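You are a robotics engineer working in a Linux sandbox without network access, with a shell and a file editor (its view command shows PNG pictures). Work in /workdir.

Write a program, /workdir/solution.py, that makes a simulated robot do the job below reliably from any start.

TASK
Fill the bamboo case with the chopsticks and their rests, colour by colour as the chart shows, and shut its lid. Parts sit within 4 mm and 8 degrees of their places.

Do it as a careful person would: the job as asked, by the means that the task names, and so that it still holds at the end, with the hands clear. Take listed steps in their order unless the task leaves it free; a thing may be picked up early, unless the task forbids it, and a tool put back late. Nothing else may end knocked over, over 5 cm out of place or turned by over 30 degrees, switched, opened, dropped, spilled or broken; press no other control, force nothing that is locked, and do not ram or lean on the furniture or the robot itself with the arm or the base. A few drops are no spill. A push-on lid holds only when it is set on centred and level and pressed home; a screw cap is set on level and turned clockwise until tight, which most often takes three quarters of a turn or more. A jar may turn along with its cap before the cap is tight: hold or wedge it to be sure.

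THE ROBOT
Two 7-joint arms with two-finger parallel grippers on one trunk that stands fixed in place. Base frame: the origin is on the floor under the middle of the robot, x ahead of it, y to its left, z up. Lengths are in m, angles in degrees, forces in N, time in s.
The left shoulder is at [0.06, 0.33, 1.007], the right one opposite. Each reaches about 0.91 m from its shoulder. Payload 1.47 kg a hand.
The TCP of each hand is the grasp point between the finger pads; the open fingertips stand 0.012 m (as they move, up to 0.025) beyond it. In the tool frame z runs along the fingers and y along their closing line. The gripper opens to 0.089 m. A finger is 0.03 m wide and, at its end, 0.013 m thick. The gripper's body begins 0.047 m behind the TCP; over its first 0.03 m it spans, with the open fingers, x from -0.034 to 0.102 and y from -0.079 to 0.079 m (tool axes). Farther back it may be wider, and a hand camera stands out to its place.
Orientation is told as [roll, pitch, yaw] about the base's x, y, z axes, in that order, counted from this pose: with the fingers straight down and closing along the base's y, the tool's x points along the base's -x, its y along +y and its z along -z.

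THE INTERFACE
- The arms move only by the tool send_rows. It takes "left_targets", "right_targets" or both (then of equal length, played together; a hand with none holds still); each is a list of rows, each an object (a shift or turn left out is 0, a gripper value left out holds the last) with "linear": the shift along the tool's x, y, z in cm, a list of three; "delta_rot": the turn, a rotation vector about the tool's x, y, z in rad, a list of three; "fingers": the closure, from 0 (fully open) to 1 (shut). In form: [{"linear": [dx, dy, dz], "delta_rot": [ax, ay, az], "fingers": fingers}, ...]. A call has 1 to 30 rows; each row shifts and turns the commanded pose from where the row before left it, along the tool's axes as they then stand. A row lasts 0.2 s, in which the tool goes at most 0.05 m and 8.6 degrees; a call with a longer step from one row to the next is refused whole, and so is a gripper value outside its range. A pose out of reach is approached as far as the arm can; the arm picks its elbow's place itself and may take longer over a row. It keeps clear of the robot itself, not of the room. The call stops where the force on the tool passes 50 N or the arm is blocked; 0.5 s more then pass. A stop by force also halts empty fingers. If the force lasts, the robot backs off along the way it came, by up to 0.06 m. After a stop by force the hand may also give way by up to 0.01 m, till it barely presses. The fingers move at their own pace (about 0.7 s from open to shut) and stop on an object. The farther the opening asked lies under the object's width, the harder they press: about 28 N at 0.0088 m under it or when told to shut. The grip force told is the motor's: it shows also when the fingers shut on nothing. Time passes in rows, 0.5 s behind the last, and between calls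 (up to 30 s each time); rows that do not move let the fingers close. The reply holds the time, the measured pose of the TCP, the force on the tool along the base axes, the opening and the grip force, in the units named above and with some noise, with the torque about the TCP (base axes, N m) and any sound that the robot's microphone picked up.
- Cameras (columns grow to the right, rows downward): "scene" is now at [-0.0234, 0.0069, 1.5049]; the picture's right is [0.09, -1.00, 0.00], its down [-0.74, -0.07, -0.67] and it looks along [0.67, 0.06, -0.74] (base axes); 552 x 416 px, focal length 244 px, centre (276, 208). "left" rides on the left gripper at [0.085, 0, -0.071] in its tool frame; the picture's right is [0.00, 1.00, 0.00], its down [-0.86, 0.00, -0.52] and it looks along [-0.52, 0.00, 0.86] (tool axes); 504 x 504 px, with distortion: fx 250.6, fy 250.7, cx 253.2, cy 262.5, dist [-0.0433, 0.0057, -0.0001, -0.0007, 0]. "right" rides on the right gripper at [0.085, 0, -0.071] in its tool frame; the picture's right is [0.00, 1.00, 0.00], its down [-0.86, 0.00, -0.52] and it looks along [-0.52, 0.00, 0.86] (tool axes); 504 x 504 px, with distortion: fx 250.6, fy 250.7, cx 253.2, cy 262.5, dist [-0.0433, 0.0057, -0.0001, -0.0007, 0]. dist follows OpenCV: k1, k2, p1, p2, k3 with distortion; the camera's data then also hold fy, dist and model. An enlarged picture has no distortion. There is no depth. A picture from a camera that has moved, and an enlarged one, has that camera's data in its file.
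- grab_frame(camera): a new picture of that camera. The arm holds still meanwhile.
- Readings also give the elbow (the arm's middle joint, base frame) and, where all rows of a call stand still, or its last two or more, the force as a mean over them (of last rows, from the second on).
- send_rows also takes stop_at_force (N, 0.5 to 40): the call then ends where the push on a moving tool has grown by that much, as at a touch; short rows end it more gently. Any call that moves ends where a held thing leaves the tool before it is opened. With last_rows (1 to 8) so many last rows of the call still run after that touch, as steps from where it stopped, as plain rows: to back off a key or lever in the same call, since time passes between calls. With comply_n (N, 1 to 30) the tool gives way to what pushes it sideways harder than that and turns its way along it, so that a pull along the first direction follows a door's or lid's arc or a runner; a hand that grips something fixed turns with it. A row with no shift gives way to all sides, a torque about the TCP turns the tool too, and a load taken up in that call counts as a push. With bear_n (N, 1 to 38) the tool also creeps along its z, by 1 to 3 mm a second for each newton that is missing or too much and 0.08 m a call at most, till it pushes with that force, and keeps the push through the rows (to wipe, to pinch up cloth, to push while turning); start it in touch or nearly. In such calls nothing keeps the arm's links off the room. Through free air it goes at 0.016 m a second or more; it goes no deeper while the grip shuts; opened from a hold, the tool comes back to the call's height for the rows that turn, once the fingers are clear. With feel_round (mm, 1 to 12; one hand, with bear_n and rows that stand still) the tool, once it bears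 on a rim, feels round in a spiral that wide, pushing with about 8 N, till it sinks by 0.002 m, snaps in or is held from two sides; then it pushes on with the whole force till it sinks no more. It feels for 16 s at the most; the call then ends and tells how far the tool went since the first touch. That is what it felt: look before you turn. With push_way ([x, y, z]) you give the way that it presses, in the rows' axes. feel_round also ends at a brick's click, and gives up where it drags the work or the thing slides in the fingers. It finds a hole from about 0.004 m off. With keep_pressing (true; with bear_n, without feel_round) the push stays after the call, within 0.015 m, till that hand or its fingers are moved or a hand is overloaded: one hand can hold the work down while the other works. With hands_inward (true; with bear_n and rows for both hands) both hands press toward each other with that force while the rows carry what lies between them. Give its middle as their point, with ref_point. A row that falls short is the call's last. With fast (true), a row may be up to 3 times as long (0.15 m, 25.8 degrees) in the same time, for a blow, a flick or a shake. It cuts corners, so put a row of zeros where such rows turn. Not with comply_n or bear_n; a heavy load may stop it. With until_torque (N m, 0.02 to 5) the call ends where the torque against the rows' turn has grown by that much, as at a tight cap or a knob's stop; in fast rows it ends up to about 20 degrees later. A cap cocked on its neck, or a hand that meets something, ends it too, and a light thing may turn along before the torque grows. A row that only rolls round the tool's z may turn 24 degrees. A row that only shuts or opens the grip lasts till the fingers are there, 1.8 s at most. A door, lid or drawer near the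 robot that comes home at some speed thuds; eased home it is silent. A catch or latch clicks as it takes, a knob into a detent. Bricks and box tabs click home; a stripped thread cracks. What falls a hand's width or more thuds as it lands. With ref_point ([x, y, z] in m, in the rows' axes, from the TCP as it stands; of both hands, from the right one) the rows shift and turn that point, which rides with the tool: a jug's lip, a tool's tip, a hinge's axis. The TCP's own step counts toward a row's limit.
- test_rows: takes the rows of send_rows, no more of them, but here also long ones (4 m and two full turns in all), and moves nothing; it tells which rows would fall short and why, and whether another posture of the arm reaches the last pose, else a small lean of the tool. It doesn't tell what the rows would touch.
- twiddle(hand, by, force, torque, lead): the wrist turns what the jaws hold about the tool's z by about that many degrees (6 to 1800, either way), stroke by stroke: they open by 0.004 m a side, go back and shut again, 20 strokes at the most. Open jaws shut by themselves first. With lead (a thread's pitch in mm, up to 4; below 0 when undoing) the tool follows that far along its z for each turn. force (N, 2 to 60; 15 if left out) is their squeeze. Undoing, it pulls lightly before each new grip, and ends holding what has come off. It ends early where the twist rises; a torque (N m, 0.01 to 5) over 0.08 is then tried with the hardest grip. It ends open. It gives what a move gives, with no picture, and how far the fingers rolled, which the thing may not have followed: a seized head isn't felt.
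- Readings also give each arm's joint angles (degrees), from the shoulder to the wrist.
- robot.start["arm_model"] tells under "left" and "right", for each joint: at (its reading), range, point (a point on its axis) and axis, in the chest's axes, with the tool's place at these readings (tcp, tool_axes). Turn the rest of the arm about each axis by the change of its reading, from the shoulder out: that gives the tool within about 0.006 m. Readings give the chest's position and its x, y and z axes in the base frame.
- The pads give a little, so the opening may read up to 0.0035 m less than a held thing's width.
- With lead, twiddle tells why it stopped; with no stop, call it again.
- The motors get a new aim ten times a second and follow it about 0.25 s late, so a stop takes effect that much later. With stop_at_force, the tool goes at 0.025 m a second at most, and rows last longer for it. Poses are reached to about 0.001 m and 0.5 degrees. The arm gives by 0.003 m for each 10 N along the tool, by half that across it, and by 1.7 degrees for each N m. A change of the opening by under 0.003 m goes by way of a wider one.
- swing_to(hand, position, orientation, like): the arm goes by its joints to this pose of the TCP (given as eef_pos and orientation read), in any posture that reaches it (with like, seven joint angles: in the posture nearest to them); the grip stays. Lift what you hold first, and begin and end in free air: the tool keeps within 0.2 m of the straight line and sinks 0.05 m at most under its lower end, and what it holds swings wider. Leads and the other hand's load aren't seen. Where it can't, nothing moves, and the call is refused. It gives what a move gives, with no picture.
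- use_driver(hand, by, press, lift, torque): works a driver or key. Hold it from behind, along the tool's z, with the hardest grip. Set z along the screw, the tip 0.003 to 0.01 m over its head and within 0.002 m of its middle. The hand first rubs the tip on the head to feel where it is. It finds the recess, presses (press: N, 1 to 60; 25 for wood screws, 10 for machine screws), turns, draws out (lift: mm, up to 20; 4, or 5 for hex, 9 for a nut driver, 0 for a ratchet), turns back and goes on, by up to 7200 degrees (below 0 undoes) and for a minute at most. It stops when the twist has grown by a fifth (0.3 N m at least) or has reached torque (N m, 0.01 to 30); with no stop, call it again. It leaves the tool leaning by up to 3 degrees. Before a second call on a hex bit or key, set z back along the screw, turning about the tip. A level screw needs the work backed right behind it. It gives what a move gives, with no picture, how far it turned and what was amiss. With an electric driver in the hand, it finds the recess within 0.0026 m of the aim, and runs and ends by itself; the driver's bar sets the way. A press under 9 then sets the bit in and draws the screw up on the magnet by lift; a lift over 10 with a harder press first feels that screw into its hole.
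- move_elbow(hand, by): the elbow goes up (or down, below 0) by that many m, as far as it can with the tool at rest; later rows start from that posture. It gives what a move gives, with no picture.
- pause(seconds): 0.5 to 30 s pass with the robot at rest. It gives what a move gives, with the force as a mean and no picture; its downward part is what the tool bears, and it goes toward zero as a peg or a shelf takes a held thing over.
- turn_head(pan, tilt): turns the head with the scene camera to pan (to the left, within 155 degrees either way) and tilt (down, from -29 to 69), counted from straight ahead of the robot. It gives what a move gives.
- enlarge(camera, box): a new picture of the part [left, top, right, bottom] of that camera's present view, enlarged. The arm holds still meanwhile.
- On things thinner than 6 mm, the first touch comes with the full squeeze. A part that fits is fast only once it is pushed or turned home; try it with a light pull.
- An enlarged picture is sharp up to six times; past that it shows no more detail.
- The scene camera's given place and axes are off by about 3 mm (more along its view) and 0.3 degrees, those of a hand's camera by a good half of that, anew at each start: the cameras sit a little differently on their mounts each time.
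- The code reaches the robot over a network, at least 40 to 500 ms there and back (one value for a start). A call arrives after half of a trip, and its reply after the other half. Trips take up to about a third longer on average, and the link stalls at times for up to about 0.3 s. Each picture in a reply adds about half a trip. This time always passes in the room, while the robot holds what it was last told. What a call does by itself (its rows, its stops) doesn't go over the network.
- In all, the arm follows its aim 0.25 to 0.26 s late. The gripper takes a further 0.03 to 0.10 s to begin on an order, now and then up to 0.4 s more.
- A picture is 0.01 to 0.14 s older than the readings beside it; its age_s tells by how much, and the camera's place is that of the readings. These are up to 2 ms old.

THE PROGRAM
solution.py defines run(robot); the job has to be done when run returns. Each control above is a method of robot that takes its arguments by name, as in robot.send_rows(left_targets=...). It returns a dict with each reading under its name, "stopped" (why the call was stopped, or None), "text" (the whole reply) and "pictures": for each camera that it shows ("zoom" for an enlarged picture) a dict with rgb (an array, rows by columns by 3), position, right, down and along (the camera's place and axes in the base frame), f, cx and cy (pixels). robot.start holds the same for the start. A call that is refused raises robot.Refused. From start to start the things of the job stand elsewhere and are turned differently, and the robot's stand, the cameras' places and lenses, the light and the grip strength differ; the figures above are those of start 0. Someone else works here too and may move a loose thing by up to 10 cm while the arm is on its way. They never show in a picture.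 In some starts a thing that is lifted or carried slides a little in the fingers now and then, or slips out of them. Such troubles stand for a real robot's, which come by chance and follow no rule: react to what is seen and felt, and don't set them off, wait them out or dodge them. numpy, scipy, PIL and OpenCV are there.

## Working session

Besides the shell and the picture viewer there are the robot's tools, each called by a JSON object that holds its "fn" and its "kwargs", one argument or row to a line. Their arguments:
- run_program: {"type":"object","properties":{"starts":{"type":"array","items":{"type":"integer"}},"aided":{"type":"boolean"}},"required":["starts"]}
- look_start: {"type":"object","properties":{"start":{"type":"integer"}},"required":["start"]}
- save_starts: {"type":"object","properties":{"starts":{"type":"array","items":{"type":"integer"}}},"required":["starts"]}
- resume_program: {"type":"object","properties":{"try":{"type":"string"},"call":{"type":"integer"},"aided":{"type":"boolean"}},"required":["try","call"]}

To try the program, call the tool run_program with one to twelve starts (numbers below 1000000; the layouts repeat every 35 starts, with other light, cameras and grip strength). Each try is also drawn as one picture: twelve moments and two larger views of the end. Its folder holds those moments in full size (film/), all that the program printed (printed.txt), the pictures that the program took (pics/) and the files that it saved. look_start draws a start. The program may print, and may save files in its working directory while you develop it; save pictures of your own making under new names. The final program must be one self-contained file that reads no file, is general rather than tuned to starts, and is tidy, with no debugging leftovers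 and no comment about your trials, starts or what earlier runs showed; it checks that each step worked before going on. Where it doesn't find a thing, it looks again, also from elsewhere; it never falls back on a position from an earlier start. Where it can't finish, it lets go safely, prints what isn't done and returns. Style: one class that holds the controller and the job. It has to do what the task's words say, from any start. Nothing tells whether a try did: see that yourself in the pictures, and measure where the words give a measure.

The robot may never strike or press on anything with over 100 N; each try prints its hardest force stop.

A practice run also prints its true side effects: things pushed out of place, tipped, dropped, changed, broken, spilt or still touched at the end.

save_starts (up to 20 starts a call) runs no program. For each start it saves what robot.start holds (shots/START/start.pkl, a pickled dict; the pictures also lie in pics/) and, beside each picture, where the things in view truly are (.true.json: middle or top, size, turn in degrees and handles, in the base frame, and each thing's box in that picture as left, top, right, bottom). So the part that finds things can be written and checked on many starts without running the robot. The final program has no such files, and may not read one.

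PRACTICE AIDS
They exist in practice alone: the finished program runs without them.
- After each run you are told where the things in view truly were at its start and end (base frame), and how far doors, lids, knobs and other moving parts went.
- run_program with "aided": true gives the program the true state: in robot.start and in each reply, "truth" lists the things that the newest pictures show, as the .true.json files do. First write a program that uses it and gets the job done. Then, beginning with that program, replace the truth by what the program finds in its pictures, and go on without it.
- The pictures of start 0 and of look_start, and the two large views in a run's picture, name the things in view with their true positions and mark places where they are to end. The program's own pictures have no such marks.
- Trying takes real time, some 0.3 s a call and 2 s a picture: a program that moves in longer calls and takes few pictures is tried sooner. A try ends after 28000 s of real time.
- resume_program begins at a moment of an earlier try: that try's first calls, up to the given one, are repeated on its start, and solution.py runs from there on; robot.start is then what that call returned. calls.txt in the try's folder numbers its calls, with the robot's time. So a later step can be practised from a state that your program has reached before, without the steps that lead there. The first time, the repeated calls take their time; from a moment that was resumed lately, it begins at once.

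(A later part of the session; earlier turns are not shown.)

```bash
cd /workdir && cat src/f_see.py src/g_find.py
```

```text
    # ------------------------------------------------------------------ pictures

    def picture(self, camera, data):
        """A picture with its camera's data and, for each pixel, how like wood and each colour it is."""
        rgb = cv2.GaussianBlur(np.asarray(data["rgb"], np.float32), (0, 0), 0.6)
        r, g, b = np.moveaxis(np.log(rgb + 6), 2, 0)
        grey = (2 - (abs(r - g - 0.03) + abs(g - b - 0.03)) / 0.22).clip(0, 1)
        like = {"wood": r - b, "black": 0.6 * grey * ((np.median(g[::4, ::4]) - g).clip(0) + (r - b + 0.1).clip(0, 0.2)),
                "red": (r - g - 0.6 * abs(g - b)).clip(0.15), "yellow": (g - b - 1.2 * abs(r - g)).clip(0.17),
                "green": 1.5 * (g - np.maximum(r, b)).clip(0.02), "blue": 1.5 * (b - np.maximum(r, g)).clip(0.13)}
        return Record(camera=camera, rgb=rgb, like=like, eye=np.array(data["position"], float),
                      axes=np.array([data["right"], data["down"], data["along"]], float).T,
                      focal=np.array([data["f"], data.get("fy", data["f"])]), centre=np.array([data["cx"], data["cy"]]),
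                      lens=data.get("dist", [0] * 5), hand=(self.pose(camera), self.opening(camera)) if camera in HANDS else None)

    def snap(self, camera):
        return self.picture(camera, self.robot.grab_frame(camera=camera)["pictures"][camera])

    def panorama(self, points=None):
        """The scene camera's picture, three times enlarged and made sharp round the points."""
        whole = self.robot.grab_frame(camera="scene")["pictures"]["scene"]
        size = np.array(np.shape(whole["rgb"])[1::-1])
        canvas = cv2.resize(np.float32(whole["rgb"]), None, fx=3, fy=3, interpolation=cv2.INTER_CUBIC)
        if points is not None:
            pixels, tile = self.project(self.picture("scene", whole), points), size // 3
            low, high = np.clip(pixels.min(0), 0, size - tile), np.clip(pixels.max(0) - tile, 0, size - tile)
            counts = np.ceil(np.maximum(high - low, 0) / (tile - 4)).astype(int) + 1
            for corner in product(*(np.linspace(a, b, n) if n > 1 else [(a + b) / 2] for a, b, n in zip(low, high, counts))):
                box = [int(v) for v in (*corner, *(corner + tile))]
                zoom = self.robot.enlarge(camera="scene", box=box)["pictures"]["zoom"]
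                scale = 3 * whole["f"] / zoom["f"]
                shift = [3 * whole[c] - scale * (zoom[c] - 0.5) - 0.5 for c in ("cx", "cy")]
                warp = np.column_stack([scale * np.eye(2), shift])
                left, top, right, bottom = 3 * np.array(box) + [2, 2, -2, -2]
                sharp = cv2.warpAffine(np.float32(zoom["rgb"]), warp, (right, bottom), flags=cv2.INTER_CUBIC,
                                       borderMode=cv2.BORDER_REPLICATE)[top:, left:]
                region = canvas[top:bottom, left:right]
                region[:] = sharp * np.median((region + 1) / (sharp.clip(0) + 1))
        return self.picture("scene", {**whole, "rgb": canvas.clip(0, 255), **{key: 3 * whole[key] for key in ("f", "cx", "cy")}})

    def station(self, picture):
        """The camera's place and axes, put right by what is known of its mount."""
        mount = self.mounts[picture.camera]
        return picture.eye + picture.axes @ mount[:3], picture.axes @ cv2.Rodrigues(mount[3:])[0]

    def project(self, picture, points):
        eye, axes = self.station(picture)
        local = (np.asarray(points, float) - eye) @ axes
        x, y = np.moveaxis(local[..., :2] / np.maximum(local[..., 2:], 0.01), -1, 0).clip(-2, 2)
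        k1, k2, p1, p2, k3 = picture.lens
        r2 = x * x + y * y
        gain = 1 + r2 * (k1 + r2 * (k2 + r2 * k3)) + 2 * (p1 * y + p2 * x)
        return picture.centre + picture.focal * np.stack([x * gain + p2 * r2, y * gain + p1 * r2], -1)

    @staticmethod
    def sample(image, pixels):
        at = np.float32(pixels - 0.5)
        return cv2.remap(image, at[..., 0], at[..., 1], cv2.INTER_LINEAR, borderMode=cv2.BORDER_REPLICATE)

    def in_sight(self, picture, points):
        """Which points lie in the picture, hidden neither by the case and its lid nor by the camera's own hand."""
        eye = self.station(picture)[0]
        pixels = self.project(picture, points)
        seen = ((pixels > 6) & (pixels < np.array(picture.rgb.shape[1::-1]) - 6)).all(1)
        seen &= np.linalg.norm(points - eye, axis=1) < 0.0025 * picture.focal[0]
        solids = [(self.case, CASE_BOXES), (self.lid_pose(self.lid_angle), LID_BOXES)]
        if picture.hand:
            pose, opening = picture.hand
            tip, pad = fingertip(opening), opening / 2 + 0.0007
            boxes = [[-0.036, 0.036, -0.07, 0.07, -0.1, -0.045]]
            for side in (-1, 1):
                boxes.append([-0.017, 0.017, *sorted((side * pad, side * (pad + 0.015))), tip - 0.06, tip + 0.001])
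                boxes.append([-0.02, 0.02, *sorted((side * (pad + 0.004), side * (pad + 0.05))), -0.05, tip - 0.03])
            solids.append((pose, np.array(boxes)))
        for (p, R), boxes in solids:
            seen &= ~crosses((points - p) @ R, (eye - p) @ R, boxes)
        return seen

    # ------------------------------------------------------------------ outlines
    # An outline is a list of (points, tangents, outward directions, colour inside) in the thing's
    # axes, as seen from an eye that is given in those axes.

    @staticmethod
    def case_outline(eye):
        u, v, bar = HALF_U - WALL, HALF_V - WALL, 0.003
        ends = [DIVIDER_U + bar, RAILS_U[0] - bar, RAILS_U[0] + bar, RAILS_U[1] - bar, RAILS_U[1] + bar, u]
        rings = [(-HALF_U, HALF_U, -HALF_V, HALF_V, 1, 0.0, (RIM, RIM, None, RIM))]
        rings += [(ends[i], ends[i + 1], -v, v, -1, FLOOR, (RIM, right, RIM, left))
                  for i, left, right in ((0, DIVIDER_TOP, None), (2, None, None), (4, None, RIM))]
        rings += [(POCKET_U - POCKET_HALF[0], POCKET_U + POCKET_HALF[0], row - POCKET_HALF[1], row + POCKET_HALF[1],
                   -1, FLOOR, (POCKET_TOP,) * 4) for row in ROW_PITCH * np.arange(-2, 3)]
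        outline = []
        for u0, u1, v0, v1, sense, foot, tops in rings:
            corners = np.array([(u0, v0, 0), (u1, v0, 0), (u1, v1, 0), (u0, v1, 0)])
            for a, b, top in zip(corners, np.roll(corners, -1, 0), tops):
                along = unit(b - a)
                outward = sense * np.cross(along, UP)
                height = foot if (eye - a) @ outward > 0 else top
                if height is not None:
                    outline.append((line(a + 0.005 * along, b - 0.005 * along, 0.012) + height * UP, along, outward, "wood"))
        return outline

    @staticmethod
    def prism_outline(profile, half, eye, colour, step):
        """The outline of a profile (x, z; counter-clockwise) drawn out along y."""
        corners = np.insert(np.array(profile, float), 1, 0.0, axis=1)
        y = np.array([0.0, 1.0, 0.0])
        sides = np.roll(corners, -1, 0) - corners
        normals = np.cross(y, unit(sides))
        facing = ((eye - corners) * normals).sum(1) > 0
        outline = []
        for i, (a, side, normal) in enumerate(zip(corners, sides, normals)):
            for sign in (-1, 1):
                if facing[i] != (sign * eye[1] > half):
                    outline.append((line(a + 0.12 * side, a + 0.88 * side, step) + sign * half * y, side, normal + sign * y, colour))
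            if facing[i] != facing[i - 1]:
                outline.append((line(a - 0.75 * half * y, a + 0.75 * half * y, step), y, normal + normals[i - 1], colour))
        return outline

    def lid_outline(self, eye):
        profile = [(-HALF_U, 0), (HALF_U, 0), (HALF_U, LID_THICK), (-HALF_U, LID_THICK)]
        shift = np.array([0, LID_LENGTH / 2, 0])
        return [(points - shift, *rest) for points, *rest in self.prism_outline(profile, LID_LENGTH / 2, eye + shift, "wood", 0.012)
                if points[:, 1].min() < LID_LENGTH / 2 - 0.001]

    def part_outline(self, part, roll, eye):
        if part.kind == "rest":
            a, half, h = REST_HALF - 0.0002
            saddle = [(a * t, h - SADDLE * (1 - t * t)) for t in np.linspace(1, -1, 7)]
            R = turn("x", roll)
            return [(points @ R.T, R @ along, R @ outward, colour) for points, along, outward, colour
                    in self.prism_outline([(-a, -h), (a, -h)] + saddle, half, eye @ R, part.colour, 0.004)]
        x = np.array([1.0, 0.0, 0.0])
        toward = unit(eye * [0, 1, 1])
        across = np.cross(x, toward)
        outline = []
        for first, last, step, colour in ((0.004 - STICK_HALF, BAND_START - 0.004, 0.009, "wood"),
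                                          (BAND_START + 0.004, STICK_HALF - 0.004, 0.005, part.colour)):
            axis = line(first * x, last * x, step)
            outline += [(axis + side * stick_radius(axis[:, :1]) * across, x, side * across, colour) for side in (-1, 1)]
        spread = np.linspace(-0.3, 0.3, 3)[:, None] * across
        butt = STICK_HALF * x + BUTT_RADIUS * (spread + np.sign(STICK_HALF - eye[0]) * 0.8 * toward)
        return outline + [(BAND_START * x + BUTT_RADIUS * (spread + toward), across, -x, part.colour),
                          (butt, across, x, part.colour), (POINT_RADIUS * spread - STICK_HALF * x, across, -x, "wood")]

    # ------------------------------------------------------------------ fitting outlines to pictures

    def edges(self, picture, outline, pose, radius):
        """Seeks the picture's edges within the radius of the outline. Gives the points of the outline that
        are in sight, their image's gradient across the edge, and how many pixels off the edge lies (or nan)."""
        p, R = pose
        eye = self.station(picture)[0]
        pieces = outline((eye - p) @ R)
        local, tangents, outward = (np.vstack([np.broadcast_to(piece[i], piece[0].shape) for piece in pieces]) for i in range(3))
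        colours = np.concatenate([[piece[3]] * len(piece[0]) for piece in pieces])
        points = p + local @ R.T
        seen = self.in_sight(picture, points + 0.0015 * unit(eye - points))
        points, tangents, outward, colours = points[seen], tangents[seen] @ R.T, outward[seen] @ R.T, colours[seen]
        if not seen.any():
            return Record(points=points, colours=colours, gradient=points, miss=np.zeros(0))
        pixels = self.project(picture, points)
        motion = (self.project(picture, points[:, None] + 1e-4 * np.eye(3)) - pixels[:, None]) / 1e-4
        along = unit(np.einsum("nk,nkj->nj", tangents, motion))
        normal = along[:, ::-1] * [1, -1]
        normal *= np.sign(np.einsum("nk,nkj,nj->n", outward, motion, normal))[:, None]
        gradient = np.einsum("nkj,nj->nk", motion, normal)
        steps = np.linspace(-1, 1, 41)
        offsets = np.maximum(radius * np.linalg.norm(gradient, axis=1), 2.0)[:, None] * steps

        def drop(image, span):
            return sum(sign * self.sample(image, pixels[:, None] + (offsets[..., None] - sign * span) * normal[:, None]
                                          + side * along[:, None]) for sign in (-1, 1) for side in (-1, 0, 1)) / 3

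        gate = sum(drop(picture.like[colour], 2.0) * (colours == colour)[:, None] for colour in set(colours))
        strength = np.linalg.norm(drop(picture.rgb, 0.8), axis=2) * np.clip((gate - 0.02) / 0.12, 0, 1)
        strength *= np.clip(gate, 0.05, 1) ** (1 if radius > 0.002 else 0)
        best = (np.sqrt(strength) * np.exp(-0.5 * steps ** 2)).argmax(1)[:, None]
        peak, at = (np.take_along_axis(values, best, 1) for values in (strength, offsets))
        weights = np.maximum(strength - 0.6 * peak, 0) * (abs(offsets - at) < 1.5) + 1e-9
        found = (np.take_along_axis(gate, best, 1) > 0.06) & (peak > 0.5) & (abs(steps[best]) < 1)
        miss = np.where(found[:, 0], (weights * offsets).sum(1) / weights.sum(1), np.nan)
        return Record(points=points, colours=colours, gradient=gradient, miss=miss)

    def fit(self, pictures, outline, pose, leeway, radii, calibrate=False):
        """Moves the pose, within its leeway (m and rad, own axes), till the outline lies on the pictures' edges.
        Each of the radii is a round that seeks the edges so far off. To calibrate, the mounts move too."""
        cameras = sorted(self.mounts) if calibrate else []
        leeway = np.r_[leeway, [v for camera in cameras for v in MOUNT_LEEWAY]] + 1e-7
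        total = np.r_[np.zeros(6), [v for camera in cameras for v in self.mounts[camera]]]
        for radius in radii:
            p, R = pose
            rows, misses, scales = [], [], []
            for picture in pictures:
                edges = self.edges(picture, outline, pose, radius)
                points, gradient, miss = edges.points, edges.gradient, edges.miss
                eye, axes = self.station(picture)
                row = [gradient @ R, np.cross(points - p, gradient) @ R]
                for camera in cameras:
                    row += [-(camera == picture.camera) * v @ axes for v in (gradient, np.cross(points - eye, gradient))]
                found = ~np.isnan(miss)
                rows.append(np.hstack(row)[found])
                misses.append(miss[found])
                scales.append(np.maximum(0.3 * radius * np.linalg.norm(gradient[found], axis=1), 0.5))
            J, miss, scale = np.vstack(rows) * leeway, np.concatenate(misses), np.concatenate(scales)
            step = np.zeros(len(leeway))
            for widen in (3, 2, 1, 1, 1):
                weight = 1 / ((widen * scale) ** 2 + (miss - J @ step) ** 2)
                step = np.linalg.solve((J.T * weight) @ J + np.eye(len(step)), J.T @ (weight * miss) - total / leeway)
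            step *= leeway
            total += step
            pose = p + R @ step[:3], R @ cv2.Rodrigues(step[3:6])[0]
            self.mounts.update(zip(cameras, total[6:].reshape(-1, 6).copy()))
        return pose

    def match(self, pictures, outline, pose):
        """The share of the outline that the pictures bear out, for the colour that fares worst."""
        good, colours = [], []
        for picture in pictures:
            edges = self.edges(picture, outline, pose, 0.0015)
            good.append(abs(edges.miss) < np.maximum(0.0008 * np.linalg.norm(edges.gradient, axis=1), 1.0))
            colours.append(edges.colours)
        good, colours = np.concatenate(good), np.concatenate(colours)
        return min(good[colours == colour].sum() / max((colours == colour).sum(), 12) for colour in {piece[3] for piece in outline(UP)})

    def lid_pose(self, degrees):
        """The lid's axes: x along the hinge, y from the free edge to the hinge, z out of its outer face."""
        return self.from_case([0, HINGE_V, HINGE_Z]), self.case[1] @ turn("x", -degrees)


    # ------------------------------------------------------------------ finding things

    def scan(self, picture, pattern, low, high, height, cell, degrees, count):
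        """The level poses within an area, best first, at which the picture as seen from above shows the pattern."""
        xs, ys = (np.arange(a, b, cell) for a, b in zip(low, high))
        pixels = self.project(picture, np.stack(np.broadcast_arrays(xs[:, None], ys, height), -1))
        pad = int(0.25 / cell)
        views = {colour: np.pad(cv2.GaussianBlur(self.sample(picture.like[colour], pixels), (0, 0), 0.7), pad, mode="edge")
                 for colour, *_ in pattern}

        def mean(colour, stroke, yaw):
            points = line(stroke[:2], stroke[2:], 8 * cell / MM) * MM @ turn("z", yaw)[:2, :2].T
            cells = pad + np.round(points / cell).astype(int)
            return sum(views[colour][i:i + len(xs), k:k + len(ys)] for i, k in cells) / len(cells)

        best, yaws = np.zeros((2, len(xs), len(ys)), np.float32)
        for yaw in range(0, 360, degrees):
            score = 1.0
            for colour, stroke, *flanks in pattern:
                contrast = mean(colour, stroke, yaw) - reduce(np.maximum, (mean(colour, flank, yaw) for flank in flanks))
                score = score * contrast.clip(0.02, 0.8)
            yaws[score > best] = yaw
            best = np.maximum(best, score)
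        best = best ** (1 / len(pattern)) * ((pixels > 0) & (pixels < picture.rgb.shape[1::-1])).all(2)
        peaks = np.argwhere((best == cv2.dilate(best, np.ones((7, 7)))) & (best > 0.04))
        return [(best[i, k], (np.array([xs[i], ys[k], height]), turn("z", yaws[i, k])))
                for i, k in sorted(peaks, key=lambda peak: -best[tuple(peak)])[:count]]

    def spot_case(self, picture):
        """Seeks the case anywhere ahead, at any table height while that isn't known. Tells whether it was found."""
        heights = [self.table] if self.table else np.arange(0.6, 0.92, 0.04)
        guesses = [guess for height in heights
                   for guess in self.scan(picture, CASE_PATTERN, (0.2, -0.7), (1.0, 0.7), height + RIM, 0.006, 4, 3)]
        best = 0.45, self.case
        for (_, (p, R)), flip in product(sorted(guesses, key=lambda guess: -guess[0])[:4], (0, 180)):
            self.case = p - RIM * UP, R @ turn("z", flip)
            for radii in (COARSE, FINE):
                self.case = self.fit([picture], self.case_outline, self.case, (0.03, 0.03, 0 if self.table else 0.03, 0, 0, 0.1), radii)
            best = max(best, (self.match([picture], self.case_outline, self.case), self.case), key=lambda result: result[0])
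        self.place_case(best[1])
        return best[0] > 0.45

    def track_case(self, pictures):
        """Follows the case through a small shift. Tells whether the pictures show it there."""
        for radii in (FINE[1:], COARSE + FINE):
            pose = self.fit(pictures, self.case_outline, self.case, (0.005, 0.005, 0, 0, 0, 0.03), radii)
            log('    case', np.round(1000 * self.to_case(pose[0]), 1), '%.2f' % angle_between(pose[1], self.case[1]), '%.2f' % self.match(pictures, self.case_outline, pose))
            if self.match(pictures[-1:], self.case_outline, pose) > 0.6:
                self.place_case(pose)
                return True
        return False

    def place_case(self, pose):
        self.case = pose
        for slot in self.slots:
            if slot.part:
                slot.part.pose = self.seat(slot)

    def spot_lid(self, pictures):
        """Finds how far the lid stands open. Tells whether the pictures show it."""
        shares = {degrees: self.match(pictures, self.lid_outline, self.lid_pose(degrees)) for degrees in np.arange(0, 135, 0.75)}
        degrees = max(shares, key=shares.get)
        log('    lid', degrees, '%.2f' % shares[degrees], 'shut %.2f' % shares[0])
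        if shares[degrees] > 0.35:
            self.lid_angle = degrees
        return shares[degrees] > 0.35

    def fit_part(self, part, pictures, pose, roll, radii=FINE):
        """The part's pose near the given one, and the share of its outline that the pictures bear out."""
        outline = partial(self.part_outline, part, roll)
        depth = len(pictures) > 1
        leeway = (0.01, 0.01, 0.005 * depth, 0, 0.05 * depth, 0.1) if part.kind == "chopstick" else (0.01, 0.01, 0.0005, 0, 0, 0.3)
        pose = self.fit(pictures, outline, pose, leeway, radii)
        return Record(share=self.match(pictures, outline, pose), pose=pose, roll=roll)

    def best_stance(self, part, pictures, guess):
        """Tries the ways in which a part may lie that the first picture shows at the guess, the usual way first."""
        eye, (p, R) = self.station(pictures[0])[0], guess
        if part.kind == "chopstick":
            stances = [(self.table + height, 0) for height in (STICK_Z, BUTT_RADIUS, RIM + 0.002)]
        else:
            floors = [self.ground([p])[0]]
            floors += [self.table + height for height in (FLOOR, STICK_Z + BUTT_RADIUS) if floors[0] > self.table]
            stances = [(floor + REST_HALF[2], roll) for roll, floor in product((0, 90, 180, 270), floors)]
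        best = None
        for height, roll in stances:
            pose = eye + (p - eye) * (height - eye[2]) / (p[2] - eye[2]), R
            result = self.fit_part(part, pictures, pose, roll, (0.007,) + FINE)
            result.share -= 0.08 * (roll != 0)
            best = result if best is None or result.share > best.share else best
            if best.share > 0.85 or best.share < 0.15 or len(pictures) == 1:
                break
        return best

    def spot_part(self, part, pictures, low, high):
        """Seeks a part within an area, wherever no other part is known to lie. Tells whether it was found."""
        stick = part.kind == "chopstick"
        pattern = [(colour or part.colour, *strokes) for colour, *strokes in (STICK_PATTERN if stick else REST_PATTERN)]
        height = self.table + (STICK_Z if stick else REST_HALF[2])
        taken = [(other.kind, other.pose) for other in self.parts if other is not part and other.pose]
        taken += [(part.kind, pose) for pose in part.mirages]
        best = Record(share=0.5, pose=None, roll=0)
        for picture in pictures:
            for _, guess in self.scan(picture, pattern, low, high, height, 0.002, 2 if stick else 10, 8):
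                if best.share < 0.7 and not any(self.coincide((part.kind, guess), other) for other in taken):
                    result = self.best_stance(part, [picture] + [other for other in pictures if other is not picture], guess)
                    log('      guess', part.colour, part.kind, np.round(result.pose[0], 3), '%.2f' % result.share, result.roll)
                    if result.share > best.share and not any(self.coincide((part.kind, result.pose), other) for other in taken):
                        best = result
            if best.share > 0.62:
                break
        part.pose, part.roll = best.pose, best.roll
        return part.pose is not None

    @staticmethod
    def coincide(one, other):
        """Whether the coloured pieces of two parts, each given as its kind and pose, are the same piece."""
        a, b = (p + (kind == "chopstick") * (BAND_START + STICK_HALF) / 2 * R[:, 0] for kind, (p, R) in (one, other))
        along, across, _ = abs((a - b) @ level_axes(other[1][1][:, 0]))
        return along < 0.025 and across < (0.007 if one[0] == other[0] == "chopstick" else 0.011)

    def spot_chart(self, picture):
        """Seeks the chart's column of five swatches. Gives their colours from the hinge on, and the column's place."""
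        cell, (x, y, _) = 0.002, self.case[0]
        ys, zs = np.arange(y - 0.6, y + 0.6, cell), self.table + np.arange(0.45, -0.15, -cell)
        wall = np.stack(np.broadcast_arrays(x + 0.35, ys, zs[:, None]), -1)
        pixels = self.project(picture, wall)
        views = {colour: cv2.blur(self.sample(like, pixels), (7, 3)) for colour, like in picture.like.items()}
        best = 0.06, None
        for pitch, slant in product(np.arange(0.024, 0.052, 0.0015) / cell, np.linspace(-0.3, 0.3, 7)):
            def at(view, rows):
                return np.roll(view, (-round(rows * pitch), -round(rows * pitch * slant)), (0, 1))

            contrasts = np.array([views[c] - np.maximum(at(views[c], -0.5), at(views[c], 0.5)) for c in COLOURS])
            swatches = contrasts.max(0).clip(0, 0.3) * (np.minimum(at(views["wood"], -0.5), at(views["wood"], 0.5)) > 0.35)
            score = np.prod([at(swatches, row) for row in range(-2, 3)], 0) ** 0.2
            spot = np.unravel_index(score.argmax(), score.shape)
            order = [COLOURS[at(contrasts.argmax(0), row)[spot]] for row in range(-2, 3)] if score[spot] > best[0] else []
            if len(set(order)) == len(COLOURS):
                eye = self.station(picture)[0]
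                best = score[spot], (order, eye + (wall[spot] - eye) * (self.table + CHART_MIDDLE - eye[2]) / (wall[spot][2] - eye[2]))
        return best
```

```bash
cd /workdir && cat src/h_job.py dev_d.py mk.sh offline.py mm.py
```

```text
    # ------------------------------------------------------------------ looking round

    def views(self, target, distance, count, hands=None, varied=False):
        """Pictures of the target from so many different places, taken by the nearest hand that can."""
        for hand in hands or sorted(HANDS, key=lambda hand: np.linalg.norm(self.shoulder[hand] - target)):
            spots = self.viewpoints(hand, target, distance, (20, 40) if varied else (20,))
            yaw = self.heading(hand, self.aim[hand])[1]
            chosen = [min(spots, key=lambda spot: spot.lean + abs(spot.yaw - yaw) / 4)] if spots else []
            while 0 < len(chosen) < min(count, len(spots)):
                chosen.append(max(spots, key=lambda spot: min(
                    np.linalg.norm(spot.eye - other.eye) + (0.003 if varied else -0.0005) * angle_between(spot.pose[1], other.pose[1])
                    for other in chosen)))
            pictures = [self.snap(hand) for spot in sorted(chosen, key=lambda spot: spot.yaw) if self.travel(hand, spot.pose, opening=0.08)]
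            if pictures:
                return pictures
        return []

    def overview(self):
        """The sharp scene picture of the work and the chart."""
        x, y, _ = self.case[0]
        return self.panorama([(x + ahead, y + side, self.table + height) for ahead, height in ((-0.25, 0), (0.35, 0.2)) for side in (-0.45, 0.45)])

    def regain_case(self, hand, pictures, must):
        """Finds the case again after it has been moved."""
        log('    REGAIN CASE', must)
        if self.track_case(pictures) if pictures else False:
            return
        if not must:
            return
        for picture in pictures[:1] + [None]:
            if self.spot_case(picture or self.overview()):
                return
        raise RuntimeError("the case can't be found")

    def find_case(self):
        pan, tilt = self.robot.start["head pan, tilt"]
        for swing in 0, 30, -30:
            if swing:
                self.reading = self.robot.turn_head(pan=pan + swing, tilt=tilt)
            if self.spot_case(self.panorama()):
                self.table = self.case[0][2]
                return
        raise RuntimeError("the case can't be found")

    def calibrate(self, scene):
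        """Learns from views of the case how the cameras sit on their mounts, and the height of the table."""
        pictures = [scene]
        for hand in HANDS:
            pictures += self.views(self.from_case([0, -0.02, 0.01]), 0.27, 4, hands=[hand], varied=True)
        for radii in COARSE[1:], FINE[1:]:
            self.case = self.fit(pictures, self.case_outline, self.case, (0.02, 0.02, 0.01, 0, 0, 0.1), radii, calibrate=True)
        self.table = self.case[0][2]
        shares = [self.match([picture], self.case_outline, self.case) for picture in pictures]
        log('calibrated', np.round(shares, 2), np.round(1000 * self.case[0], 1), {c: np.round(1000 * m, 1) for c, m in self.mounts.items()})
        return min(shares[1:], default=0) > 0.6

    def read_chart(self, scene):
        _, chart = self.spot_chart(scene)
        for side in () if chart else (0.3, 0.0, -0.3):
            for picture in self.views(self.case[0] + [0.1, side, 0.1], 0.3, 4, varied=True):
                chart = chart or self.spot_chart(picture)[1]
            if chart:
                break
        else:
            if not chart:
                raise RuntimeError("the chart can't be read")
        order, (x, y, _) = chart
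        self.far_edge = x - 0.02
        board = np.stack(np.broadcast_arrays(x, y + np.arange(-0.34, 0.45, 0.03)[:, None], self.table + np.arange(0, 0.28, 0.03)), -1)
        self.fixtures.append(self.balls(board, 0.025))
        self.slots = [Record(kind=kind, colour=colour, v=(2 - row) * ROW_PITCH + side * PAIR_HALF, part=None)
                      for row, colour in enumerate(order) for kind, side in (("chopstick", 1), ("chopstick", -1), ("rest", 0))]
        log('chart', order, x, y)

    def find_parts(self, parts, pictures):
        y = self.case[0][1]
        for part in parts:
            if part.pose is None and self.spot_part(part, pictures, (0.2, y - 0.55), (self.far_edge, y + 0.55)):
                log('  found', part.colour, part.kind, np.round(part.pose[0], 3), part.roll, self.err(part, part.pose))
                if self.is_racked(part) and box_distance(self.to_case(part.pose[0]), *CASE_BOX) > 0:
                    p, R = part.pose
                    rails = [line((x, -0.02, 0.003), (x, 0.02, 0.003), 0.004) for x in (-RACK_RAIL, RACK_RAIL)]
                    self.fixtures.append(self.balls(p + np.vstack(rails) @ R.T, 0.003))
        return all(part.pose for part in parts)

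    def search(self, parts, near=None):
        """Looks for the parts, first near the given place, then from above all over the table."""
        for hand in HANDS:
            self.park(hand)
        scene = self.overview()
        self.regain_case(None, [scene], must=True)
        x, y, _ = self.case[0]
        places = [(x + ahead, y + side) for ahead in (-0.05, -0.2, 0.1) for side in (0.25, -0.25, 0.0)]
        for place in ([near[:2]] if near is not None else []) + places:
            if self.find_parts(parts, self.views(np.array([*place, self.table]), 0.27, 2) + [scene]):
                return

    def survey(self):
        for hand in HANDS:
            self.unfold(hand)
        self.find_case()
        scene = self.overview()
        self.track_case([scene])
        self.spot_lid([scene])
        self.read_chart(scene)
        for attempt in range(3):
            if self.calibrate(scene):
                break
            for hand in HANDS:
                self.park(hand)
            self.mounts = {camera: np.zeros(6) for camera in self.mounts}
            scene = self.overview()
            self.regain_case(None, [scene], must=True)
        else:
            raise RuntimeError("the cameras don't agree on where the case is")
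        self.home = self.case[0]
        pictures = [scene]
        for side in -0.27, 0.27:
            pictures += self.views(self.case[0] + [-0.02, side, 0], 0.3, 2)
        self.spot_lid(pictures)
        if not self.find_parts(self.parts, pictures):
            self.search(self.parts)

    # ------------------------------------------------------------------ the job

    def is_seated(self, part, slot):
        (p, R), (q, S) = part.pose, self.seat(slot)
        along, across, height = abs((p - q) @ S)
        slant = R[:, 0] @ S
        if part.kind == "chopstick":
            return along < 0.003 and across < 0.002 and height < 0.002 and slant[0] > np.cos(np.radians(1.3))
        return not part.roll and along < 0.0025 and across < 0.0025 and height < 0.002 and abs(slant[0]) > np.cos(np.radians(5))

    def fill(self, slot):
        """Brings a part of the slot's kind and colour to sit in it."""
        last = None
        for _ in range(14):
            seated = [other.part for other in self.slots]
            parts = [part for part in self.parts if (part.kind, part.colour) == (slot.kind, slot.colour) and part not in seated]
            if not all(part.pose for part in parts):
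                self.search(parts, near=last and self.pose(last.hand)[0])
            parts = [part for part in parts if part.pose]
            for part in parts:
                if self.is_seated(part, slot):
                    slot.part, part.pose = part, self.seat(slot)
                    log('  SEATED')
                    return
            if not parts:
                raise RuntimeError("no %s %s can be found" % (slot.colour, slot.kind))
            parts = [last.part] if last and last.part in parts else parts
            seat = self.seat(slot)
            plans = [plan for plan in (self.plan_next(part, seat) for part in parts) if plan]
            if not plans:
                shift = self.plan_room(parts[0], slot)
                log('  ROOM', shift)
                if shift is None:
                    raise RuntimeError("the %s %s is out of reach" % (slot.colour, slot.kind))
                self.slide_case(shift)
                continue
            last = plan = max(plans, key=lambda plan: (plan.seat is not seat, plan.cost))
            log(slot.colour, slot.kind, '%.3f' % slot.v, plan.hand, 'cost %.1f' % plan.cost, plan.grip.name, 'pitch %.0f' % np.degrees(np.arcsin(plan.grip.pose[1][0, 2])), 'rolls', plan.pick.roll, plan.drop.roll, 'direct' if plan.seat is seat else 'STOPOVER', 'clock', self.reading['clock'], '%.0f' % (time.time() - T0))
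            if self.take(plan) and self.put(plan):
                hover = self.aim[plan.hand]
                self.examine(plan.hand, plan.part, [hover, self.aside(plan.hand, plan.part, hover, plan.grip.width + 0.0035)])
        raise RuntimeError("the %s %s won't sit in its place" % (slot.colour, slot.kind))

    def do_job(self):
        try:
            self.survey()
            for slot in self.slots:
                self.fill(slot)
            self.shut_lid()
        except RuntimeError as trouble:
            log('NOT DONE', trouble)
            print("Not done:", trouble)
        for hand in HANDS:
            self.park(hand)


import time, traceback
T0 = time.time()
_LOG = open('log.txt', 'w')
def log(*a):
    print(*a, file=_LOG, flush=True)

def sound(r):
    return [l for l in r['text'].split('\n') if 'heard' in l.lower()]

class Dev(CasePacker):
    things = []
    count = 0
    def snap(self, camera):
        r = self.robot.grab_frame(camera=camera)
        t = r.get('truth') or []
        self.things = t['things'] if isinstance(t, dict) else t
        return self.picture(camera, r["pictures"][camera])
    def err(self, part, pose):
        name = part.colour + (' chopstick' if part.kind == 'chopstick' else ' chopstick rest')
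        c = [t for t in self.things if t['name'] == name]
        if not c: return ''
        t = min(c, key=lambda t: np.linalg.norm(np.array(t['centre']) - pose[0]))
        y = np.degrees(np.arctan2(pose[1][1, 0], pose[1][0, 0]))
        return 'TRUE-est %s yaw %.1f tilt %s z %s' % (np.round(1000 * (np.array(t['centre']) - pose[0]) @ level_axes(pose[1][:, 0]), 1), (t['yaw'] - y + 90) % 180 - 90, t['tilt'], t['foot_top_z'])

def run(robot):
    np.set_printoptions(suppress=True, linewidth=250)
    try:
        Dev(robot).do_job()
    except Exception:
        log(traceback.format_exc())
    log('END %.0f' % (time.time() - T0))
cd /workdir; cat src/*.py ${1:-dev_d.py} > solution.py; python -c "import solution" ; rm -f log.txt
import sys,pickle,json,time,types,glob,numpy as np
np.set_printoptions(suppress=True,linewidth=200,precision=2)
def log(*a): pass
def sound(r): return []
exec(''.join(open(f).read() for f in sorted(glob.glob('/workdir/src/*.py'))))
class Rob: pass
def truth(s):
    T={}
    for c in ['scene','left','right']:
        for t in json.load(open(f'/workdir/shots/{s%35}/pics/000_{c}.true.json'))['things']: T[(t['name'],tuple(t['centre']))]=t
    return [t for t in T.values() if 'yaw' in t and 'lid' not in t['name']]
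def make(s):
    r=Rob(); r.start=pickle.load(open(f'/workdir/shots/{s%35}/start.pkl','rb')); j=CasePacker(r); j.table=0.74; j.parts=[]
    for t in truth(s):
        c=np.array(t['centre']); R=turn('z',t['yaw'])
        if 'case' in t['name']: j.case=(np.array([c[0],c[1],0.74]),R)
        elif t['name'].split()[0] in COLOURS:
            kind='rest' if t['name'].endswith('rest') else 'chopstick'; c[2]=0.7485 if kind=='rest' else 0.758
            j.parts.append(Record(number=len(j.parts),kind=kind,colour=t['name'].split()[0],pose=(c,R),roll=0,mirages=[],failures=Counter()))
            if kind=='chopstick':
                for e in (-1,1): j.fixtures.append(j.balls(c+line((e*RACK_RAIL,-0.014,0.003),(e*RACK_RAIL,0.014,0.003),0.004)@R.T,0.003))
    j.slots=[Record(kind=k,colour=c,v=(2-r)*ROW_PITCH+sd*PAIR_HALF,part=None) for r,c in enumerate(COLOURS) for k,sd in (('chopstick',1),('chopstick',-1),('rest',0))]
    j.home=j.case[0]; return j
def yaw(R): return np.degrees(np.arctan2(R[1,0],R[0,0]))
def pic(j,name,d):
    p=j.picture(name.split('_')[0] if name[0] in 'lr' else 'scene',d); p.hand=d.get('hand'); return p
def pano(j,D):
    w=D['scene']; canvas=cv2.resize(np.float32(w['rgb']),None,fx=3,fy=3,interpolation=cv2.INTER_CUBIC); base=canvas.copy()
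    for k in D:
        if not k.startswith('tile'): continue
        z=D[k]; sc=3*w['f']/z['f']; sh=[3*w[c]-sc*(z[c]-0.5)-0.5 for c in('cx','cy')]
        l,t=int(sh[0])+2,int(sh[1])+2; r,b=l+548,t+412
        sharp=cv2.warpAffine(np.float32(z['rgb']),np.column_stack([sc*np.eye(2),sh]),(r,b),flags=cv2.INTER_CUBIC,borderMode=cv2.BORDER_REPLICATE)[t:,l:]
        reg=canvas[t:b,l:r]; reg[:]=sharp*np.median((reg+1)/(sharp.clip(0)+1))
    return j.picture('scene',{**w,'rgb':canvas.clip(0,255),**{k:3*w[k] for k in('f','cx','cy')}})
def overlay(j,p,outline,pose,size=360,pad=12,radius=0.0015):
    E=j.edges(p,outline,pose,radius); P,g,m=E.points,E.gradient,E.miss
    if not len(P): return np.zeros((size,size,3),np.uint8)
    u=j.project(p,P); c=(u.min(0)+u.max(0))/2; sc=size/((u.max(0)-u.min(0)).max()+2*pad)
    im=cv2.warpAffine(p.rgb.astype(np.uint8)[:,:,::-1],np.column_stack([sc*np.eye(2),size/2-sc*(c-0.5)-0.5]),(size,size),flags=cv2.INTER_CUBIC)
    for q,e,gg in zip((u-c)*sc+size/2-0.5,m,g):
        ok=abs(e)<max(0.0008*np.linalg.norm(gg),1.0)
        cv2.circle(im,tuple(np.round(q*16).astype(int)),18,(255,255,0) if ok else (255,0,255),-1,cv2.LINE_AA,4)
    return im
import cv2,numpy as np,sys
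def m(fs,n,sc=1.0):
    ims=[cv2.imread(f) if isinstance(f,str) else f for f in fs]; H=max(i.shape[0] for i in ims);W=max(i.shape[1] for i in ims)
    ims=[cv2.copyMakeBorder(i,0,H-i.shape[0],0,W-i.shape[1],0) for i in ims]
    while len(ims)%n: ims.append(ims[0]*0)
    o=np.vstack([np.hstack(ims[i:i+n]) for i in range(0,len(ims),n)])
    cv2.imwrite('/workdir/m.png',cv2.resize(o,None,fx=sc,fy=sc,interpolation=cv2.INTER_AREA) if sc!=1 else o)
if __name__=='__main__': m(sys.argv[3:],int(sys.argv[1]),float(sys.argv[2]))
```

```bash
cd /workdir && grep -n "" runs/017_start3/log.txt | sed -n 1,140p | grep -v guess | cut -c1-230; ls runs/017_start3 runs/017_start3/pics | head -30
```

```text
1:    case [ 0.2  0.2 -0. ] 0.11 1.00
2:    lid 120.0 0.95 shut 0.33
3:chart ['red', 'yellow', 'green', 'blue', 'black'] 0.9812410710739514 0.555747179944718
4:    parked left [-11.8, -27.1, -22.9, 127.1, -10.6, 78.3, -30.0] 0.003
5:calibrated [1.   0.96 0.88 0.93 0.97 0.96 0.96 0.93 0.96] [594.4 132.1 739.6] {'scene': array([ 1.4,  1.9, -5.9,  2.6,  1. , -1.5]), 'left': array([-0.8,  1.2, -1. ,  2.3, -0.6,  0.8]), 'right': array([-1.3, -1.2, -1.1,  1.4,  0
6:    parked right [-69.2, -26.6, 23.2, 127.0, 10.6, 77.9, -50.4] 0.006
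7:    lid 120.75 0.97 shut 0.27
9:  found red chopstick [ 0.699 -0.136  0.758] 0 TRUE-est [-0.8 -0.8  0.2] yaw -0.1 tilt 0 z [0.754, 0.761]
11:  found yellow chopstick [ 0.7   -0.192  0.757] 0 TRUE-est [ 0.  -1.3  1.4] yaw -0.1 tilt 0 z [0.754, 0.761]
13:  found green chopstick [ 0.699 -0.164  0.758] 0 TRUE-est [-1.3 -0.8 -0.3] yaw -0.1 tilt 0 z [0.754, 0.761]
15:  found blue chopstick [ 0.699 -0.108  0.758] 0 TRUE-est [-1.1 -0.7 -0. ] yaw 0.1 tilt 0 z [0.754, 0.761]
17:  found black chopstick [0.699 0.404 0.758] 0 TRUE-est [0.6 0.6 0.1] yaw 0.2 tilt 0 z [0.754, 0.761]
19:  found red chopstick [0.699 0.433 0.758] 0 TRUE-est [0.5 0.3 0.2] yaw 0.0 tilt 0 z [0.754, 0.761]
21:  found yellow chopstick [0.699 0.377 0.758] 0 TRUE-est [ 1.1  0.5 -0.3] yaw 0.0 tilt 0 z [0.754, 0.761]
23:  found green chopstick [0.7   0.461 0.758] 0 TRUE-est [0.4 0.4 0.2] yaw -0.0 tilt 0 z [0.754, 0.761]
25:  found blue chopstick [0.699 0.348 0.758] 0 TRUE-est [ 0.7  0.6 -0.1] yaw 0.1 tilt 0 z [0.754, 0.761]
27:  found black chopstick [ 0.699 -0.08   0.758] 0 TRUE-est [-1.1 -0.8 -0.1] yaw -0.1 tilt 0 z [0.754, 0.761]
29:  found red rest [ 0.503 -0.102  0.748] 0 TRUE-est [ 0.2 -0.8  0. ] yaw -0.1 tilt 0 z [0.74, 0.757]
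31:  found yellow rest [0.528 0.499 0.748] 0 TRUE-est [ 1.  -1.2 -0.3] yaw 0.5 tilt 0 z [0.74, 0.757]
33:  found green rest [ 0.493 -0.173  0.748] 0 TRUE-est [-1.4  0.4 -0.5] yaw -0.1 tilt 0 z [0.74, 0.757]
35:  found blue rest [0.489 0.345 0.748] 0 TRUE-est [-1.1  0.8 -0.2] yaw 1.8 tilt 0 z [0.74, 0.757]
37:  found black rest [ 0.558 -0.13   0.747] 0 TRUE-est [-0.9  0.4  0.6] yaw -0.7 tilt 0 z [0.74, 0.757]
38:red chopstick 0.084 right cost 1.3 (0, 0.0) pitch 0 rolls 0 21 direct clock 97.6 181
39:    parked left [-12.5, -26.7, -22.5, 126.8, -10.0, 78.1, -30.7] 0.006
40:    examine red chopstick 0.97 0.97 0 [ 0.1 -0.1  0.6] [-0.  -0.6 -0.1] TRUE-est [-0.9 -0.7 -0.4] yaw 0.0 tilt 0 z [0.754, 0.761]
41:    sag [-0.7 -0.4 -1. ]
42:    creep [ 0.   0.1 -0.1] [0.3, -0.7, -0.6] False
43:    gripped 0.0060 of 0.0060 [-0.1, -0.2, -0.6]
44:    lifted 0.006 [0.0, -0.4, 0.4]
45:    case [ 0.5 -0.3 -0. ] 0.01 0.48
46:    case [ 0.  -3.2  0. ] 0.56 0.90
47:    hold [0.68 0.51] [0.1 0.6 0.5] [ 0.   0.9 -1.6] exp TRUE-est [-0.5  0.2 -0.6] yaw -0.3 tilt 21 z [0.782, 0.792]
48:    sag [ 0.3 -1.  -0.5]
49:    creep [0.  0.5 6.5] [-0.5, -0.2, -0.5] True
50:    case [ 0.1  0.  -0. ] 0.74 0.52
51:    case [-0.9 -3.6  0. ] 0.43 0.84
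52:    hold [0.68 0.73] [ 1.2 -0.4  0.7] [ 0.   1.3 -0.2] exp TRUE-est [-0.8  0.2 -0.6] yaw -0.8 tilt 20 z [0.782, 0.795]
53:    sag [ 0.  -0.5  0.2]
54:    creep [ 0.5 -0.3  8.4] [0.2, -0.3, 1.3] True
55:    case [ 1.4 -1.9 -0. ] 1.26 0.57
56:    case [ 1.4 -1.9 -0. ] 1.27 0.57
57:    REGAIN CASE True
58:    case [ 1.4 -1.9 -0. ] 1.26 0.57
59:    case [ 1.4 -1.9 -0. ] 1.27 0.57
60:    hold [0.5 0.8] [-0.3 -0.9 -0.3] [ 0.  -0.9  0.1] exp TRUE-est [-1.2  0.6  0. ] yaw -0.3 tilt 20 z [0.782, 0.793]
61:    sag [0.8 0.  0.5]
62:    creep [-0.4 -0.2  5.7] [0.2, 0.0, 0.8] True
63:    case [-0.   0.1  0. ] 0.18 0.68
64:    examine red chopstick 0.90 0.81 0 [-0.5 -3.   0.2] [ 0.  -0.3 -0.1] TRUE-est [-0.5  1.4  0.2] yaw -0.3 tilt 0 z [0.754, 0.761]
65:red chopstick 0.084 right cost 2.5 (0, 0.025) pitch 0 rolls 20 21 direct clock 172.7 246
66:    case [-0.1 -0.1  0. ] 0.01 0.61
67:    case [-0.1 11.9  0. ] 0.01 0.91
68:    examine red chopstick 0.81 1.00 0 [ 0.6  0.4 -1.5] [ 0.  -0.4 -0.1] TRUE-est [-1.   1.   1.7] yaw -0.2 tilt 0 z [0.754, 0.761]
69:    sag [-0.3 -0.4  0.8]
70:    creep [ 0.  -0.6 -0.4] [-0.1, -0.4, 0.0] False
71:    gripped 0.0070 of 0.0066 [-0.7, -0.7, -0.1]
72:    lifted 0.007 [0.6, 0.2, 0.1]
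73:    case [-0.  -0.4  0. ] 0.00 0.94
74:    hold [0.56 0.97] [-0.3 -0.9  0.3] [-0.  -1.8  0. ] exp TRUE-est [-0.8 -0.1  1.5] yaw 0.2 tilt 2 z [0.786, 0.796]
75:    sag [0.8 0.6 0.2]
76:    creep [-1.5 -0.1  1.1] [-0.7, -0.1, 0.3] True
77:    case [-0.1  0.   0. ] 0.02 0.96
78:    examine red chopstick 0.82 0.64 0 [-0.2 -2.1 -1.8] [ 0.  -0.8 -0.7] TRUE-est [-1.4  0.9  2.2] yaw -0.0 tilt 0 z [0.754, 0.761]
79:red chopstick 0.084 left cost 1.5 (0, 0.0) pitch 0 rolls 10 14 direct clock 200.9 273
80:    parked right [-143.5, 51.3, 129.0, 124.8, -37.3, 92.6, -2.9] 0.079
81:    case [-0.2  0.5  0. ] 0.06 0.97
82:    examine red chopstick 0.87 0.77 0 [-1.1 -0.   2.9] [-0.   1.1  0. ] TRUE-est [-0.3  0.9 -0.6] yaw -0.0 tilt 0 z [0.754, 0.761]
83:    sag [-0.6  0.7  1.6]
84:    creep [-0.5 -0.3  1. ] [-0.2, 0.0, 0.1] False
85:    gripped 0.0065 of 0.0060 [1.6, -0.7, 0.7]
86:    lifted 0.006 [0.9, 0.6, -0.6]
87:    case [ 0.2 -0.2  0. ] 0.04 0.71
88:    hold [0.61 0.87] [-1.3 -0.7 -0.5] [ 0.  -1.4  0. ] exp TRUE-est [-0.1 -0.1 -0.2] yaw -0.3 tilt 10 z [0.786, 0.796]
89:    sag [ 0.3 -0.6  3.2]
90:    creep [ 0.4  1.5 -0.2] [1.8, 0.4, 0.8] False
91:    case [-0.3  0.2  0. ] 0.03 0.95
92:    examine red chopstick 0.92 0.91 0 [ 0.5 -1.   0.4] [ 0.   0.2 -0.1] TRUE-est [-0.5  1.   0. ] yaw -0.2 tilt 0 z [0.754, 0.761]
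93:  SEATED
94:red chopstick 0.068 left cost 3.1 (180, 0.0) pitch 0 rolls 0 14 direct clock 235.6 298
95:    examine red chopstick 0.80 0.95 0 [-0.2 -0.1  0.8] [ 0.  -0.5 -0.1] TRUE-est [ 0.7  0.5 -0.6] yaw 0.1 tilt 0 z [0.754, 0.761]
96:    sag [-0.3 -0.3  2.5]
97:    creep [ 1.1 -0.2  0.8] [-0.9, 0.2, -0.9] False
98:    gripped 0.0059 of 0.0060 [-0.2, -0.1, 0.6]
99:    lifted 0.0059 [-0.6, -1.1, 0.6]
100:    case [-0.  -0.2  0. ] 0.05 0.83
101:    hold [0.6 0.9] [ 0.4 -0.6  0.2] [-0.   1.4  0.1] exp TRUE-est [ 0.4  0.2 -0.4] yaw -0.3 tilt 14 z [0.789, 0.798]
102:    sag [-0.3 -0.6  1.4]
103:    creep [-0.  -0.1  1.3] [0.0, -0.7, 0.6] False
104:    case [ 0.1 -0.1 -0. ] 0.03 0.89
105:    examine red chopstick 0.72 0.80 0 [ 1.3 -0.   0.5] [ 0.   0.1 -0.3] TRUE-est [-0.4  1.  -0.1] yaw -0.0 tilt 0 z [0.754, 0.761]
106:  SEATED
107:red rest 0.076 left cost 5.9 (0, 0.0) pitch 0 rolls 0 8 direct clock 268.4 322
108:    case [ 0.3 -0.  -0. ] 0.20 1.00
109:    examine red rest 0.97 1.00 0 [ 0.4 -0.3 -0.2] [-0.   0.  -0.3] TRUE-est [-0.1 -0.5  0.3] yaw 0.2 tilt 0 z [0.74, 0.757]
110:    sag [-0.4  0.4  3.1]
111:    creep [-0.7  0.3  0.9] [-0.7, 0.0, -0.1] False
112:    gripped 0.0161 of 0.0160 [-0.3, 0.0, 0.0]
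113:    lifted 0.0161 [-0.4, 0.1, -1.2]
114:    case [ 0.2 -0.3  0. ] 0.12 0.77
115:    hold [0.7  0.89] [ 1.4 -0.6 -0.3] [-0.   2.9 -0.2] exp TRUE-est [ 0.  -0.2  1. ] yaw -0.3 tilt 8 z [0.778, 0.797]
116:    sag [0.1 0.  3. ]
117:    creep [ 1.3 -0.9  1.2] [-0.3, -0.5, -0.1] False
118:    case [-0.5  0.1 -0. ] 0.07 0.76
119:    examine red rest 0.73 0.85 0 [ 0.5 -0.  -0.7] [0.  0.  0.8] TRUE-est [-0.8  0.3  0.1] yaw -1.1 tilt 0 z [0.745, 0.762]
120:  SEATED
121:yellow chopstick 0.046 right cost 0.7 (0, 0.025) pitch 0 rolls 0 7 direct clock 296.4 350
122:    parked left [-11.5, -26.7, -23.1, 126.3, -10.5, 78.7, -30.5] 0.005
123:    examine yellow chopstick 0.84 1.00 0 [ 0.9 -0.8  1. ] [-0.  -0.8 -0.1] TRUE-est [-0.8 -0.5  0.4] yaw 0.0 tilt 0 z [0.754, 0.761]
124:    sag [-1.   1.2  0.7]
125:    creep [0.6 0.5 0.5] [-0.3, -0.1, 0.3] False
126:    gripped 0.0070 of 0.0066 [-0.6, -0.5, -0.4]
127:    lifted 0.007 [-0.7, -0.4, -0.2]
128:    case [-0.3  0.2  0. ] 0.08 0.87
129:    hold [0.15 0.45] [-0.1 -1.3  0.5] [-0.   0.6 -0.1] exp TRUE-est [-0.6  0.3  1. ] yaw -0.1 tilt 7 z [0.785, 0.794]
130:    sag [0.3 0.3 0.7]
131:    creep [ 1.4  0.5 -0.4] [-0.3, 1.2, 0.2] True
132:    case [ 0.7 -0.2  0. ] 0.07 0.92
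133:    examine yellow chopstick 0.96 1.00 0 [ 0.3 -1.1 -0.5] [-0.  -0.4  0.3] TRUE-est [-0.7  0.9  0.9] yaw -0.3 tilt 0 z [0.754, 0.761]
134:  SEATED
135:yellow chopstick 0.030 left cost 3.4 (180, 0.0) pitch 0 rolls 0 14 direct clock 328.7 380
136:    parked right [-150.9, 44.4, 131.1, 125.0, -32.1, 88.0, -9.2] 0.056
137:    examine yellow chopstick 0.93 0.95 0 [0.1 0.3 0.5] [ 0.  -0.2 -0.1] TRUE-est [ 1.   0.2 -0.7] yaw 0.1 tilt 0 z [0.754, 0.761]
138:    sag [-1.2 -0.4  3. ]
139:    creep [0.8 0.4 1.1] [-0.5, -0.1, -0.6] False
140:    gripped 0.0060 of 0.0060 [0.6, 0.4, -0.4]
runs/017_start3:
calls.txt
film
film.png
log.txt
pics
printed.txt
solution.py

runs/017_start3/pics:
000_left.json
000_left.png
000_right.json
000_right.png
000_scene.json
000_scene.png
005_scene.json
005_scene.png
006_scene.json
006_scene.png
007_zoom.json
007_zoom.png
008_zoom.json
008_zoom.png
009_zoom.json
009_zoom.png
010_zoom.json
010_zoom.png
013_left.json
013_left.png
```

```bash
cd /workdir && python mm.py 3 0.8 runs/017_start3/pics/{058,063,069,076,081}_right.png
```

```text
(no output)
```

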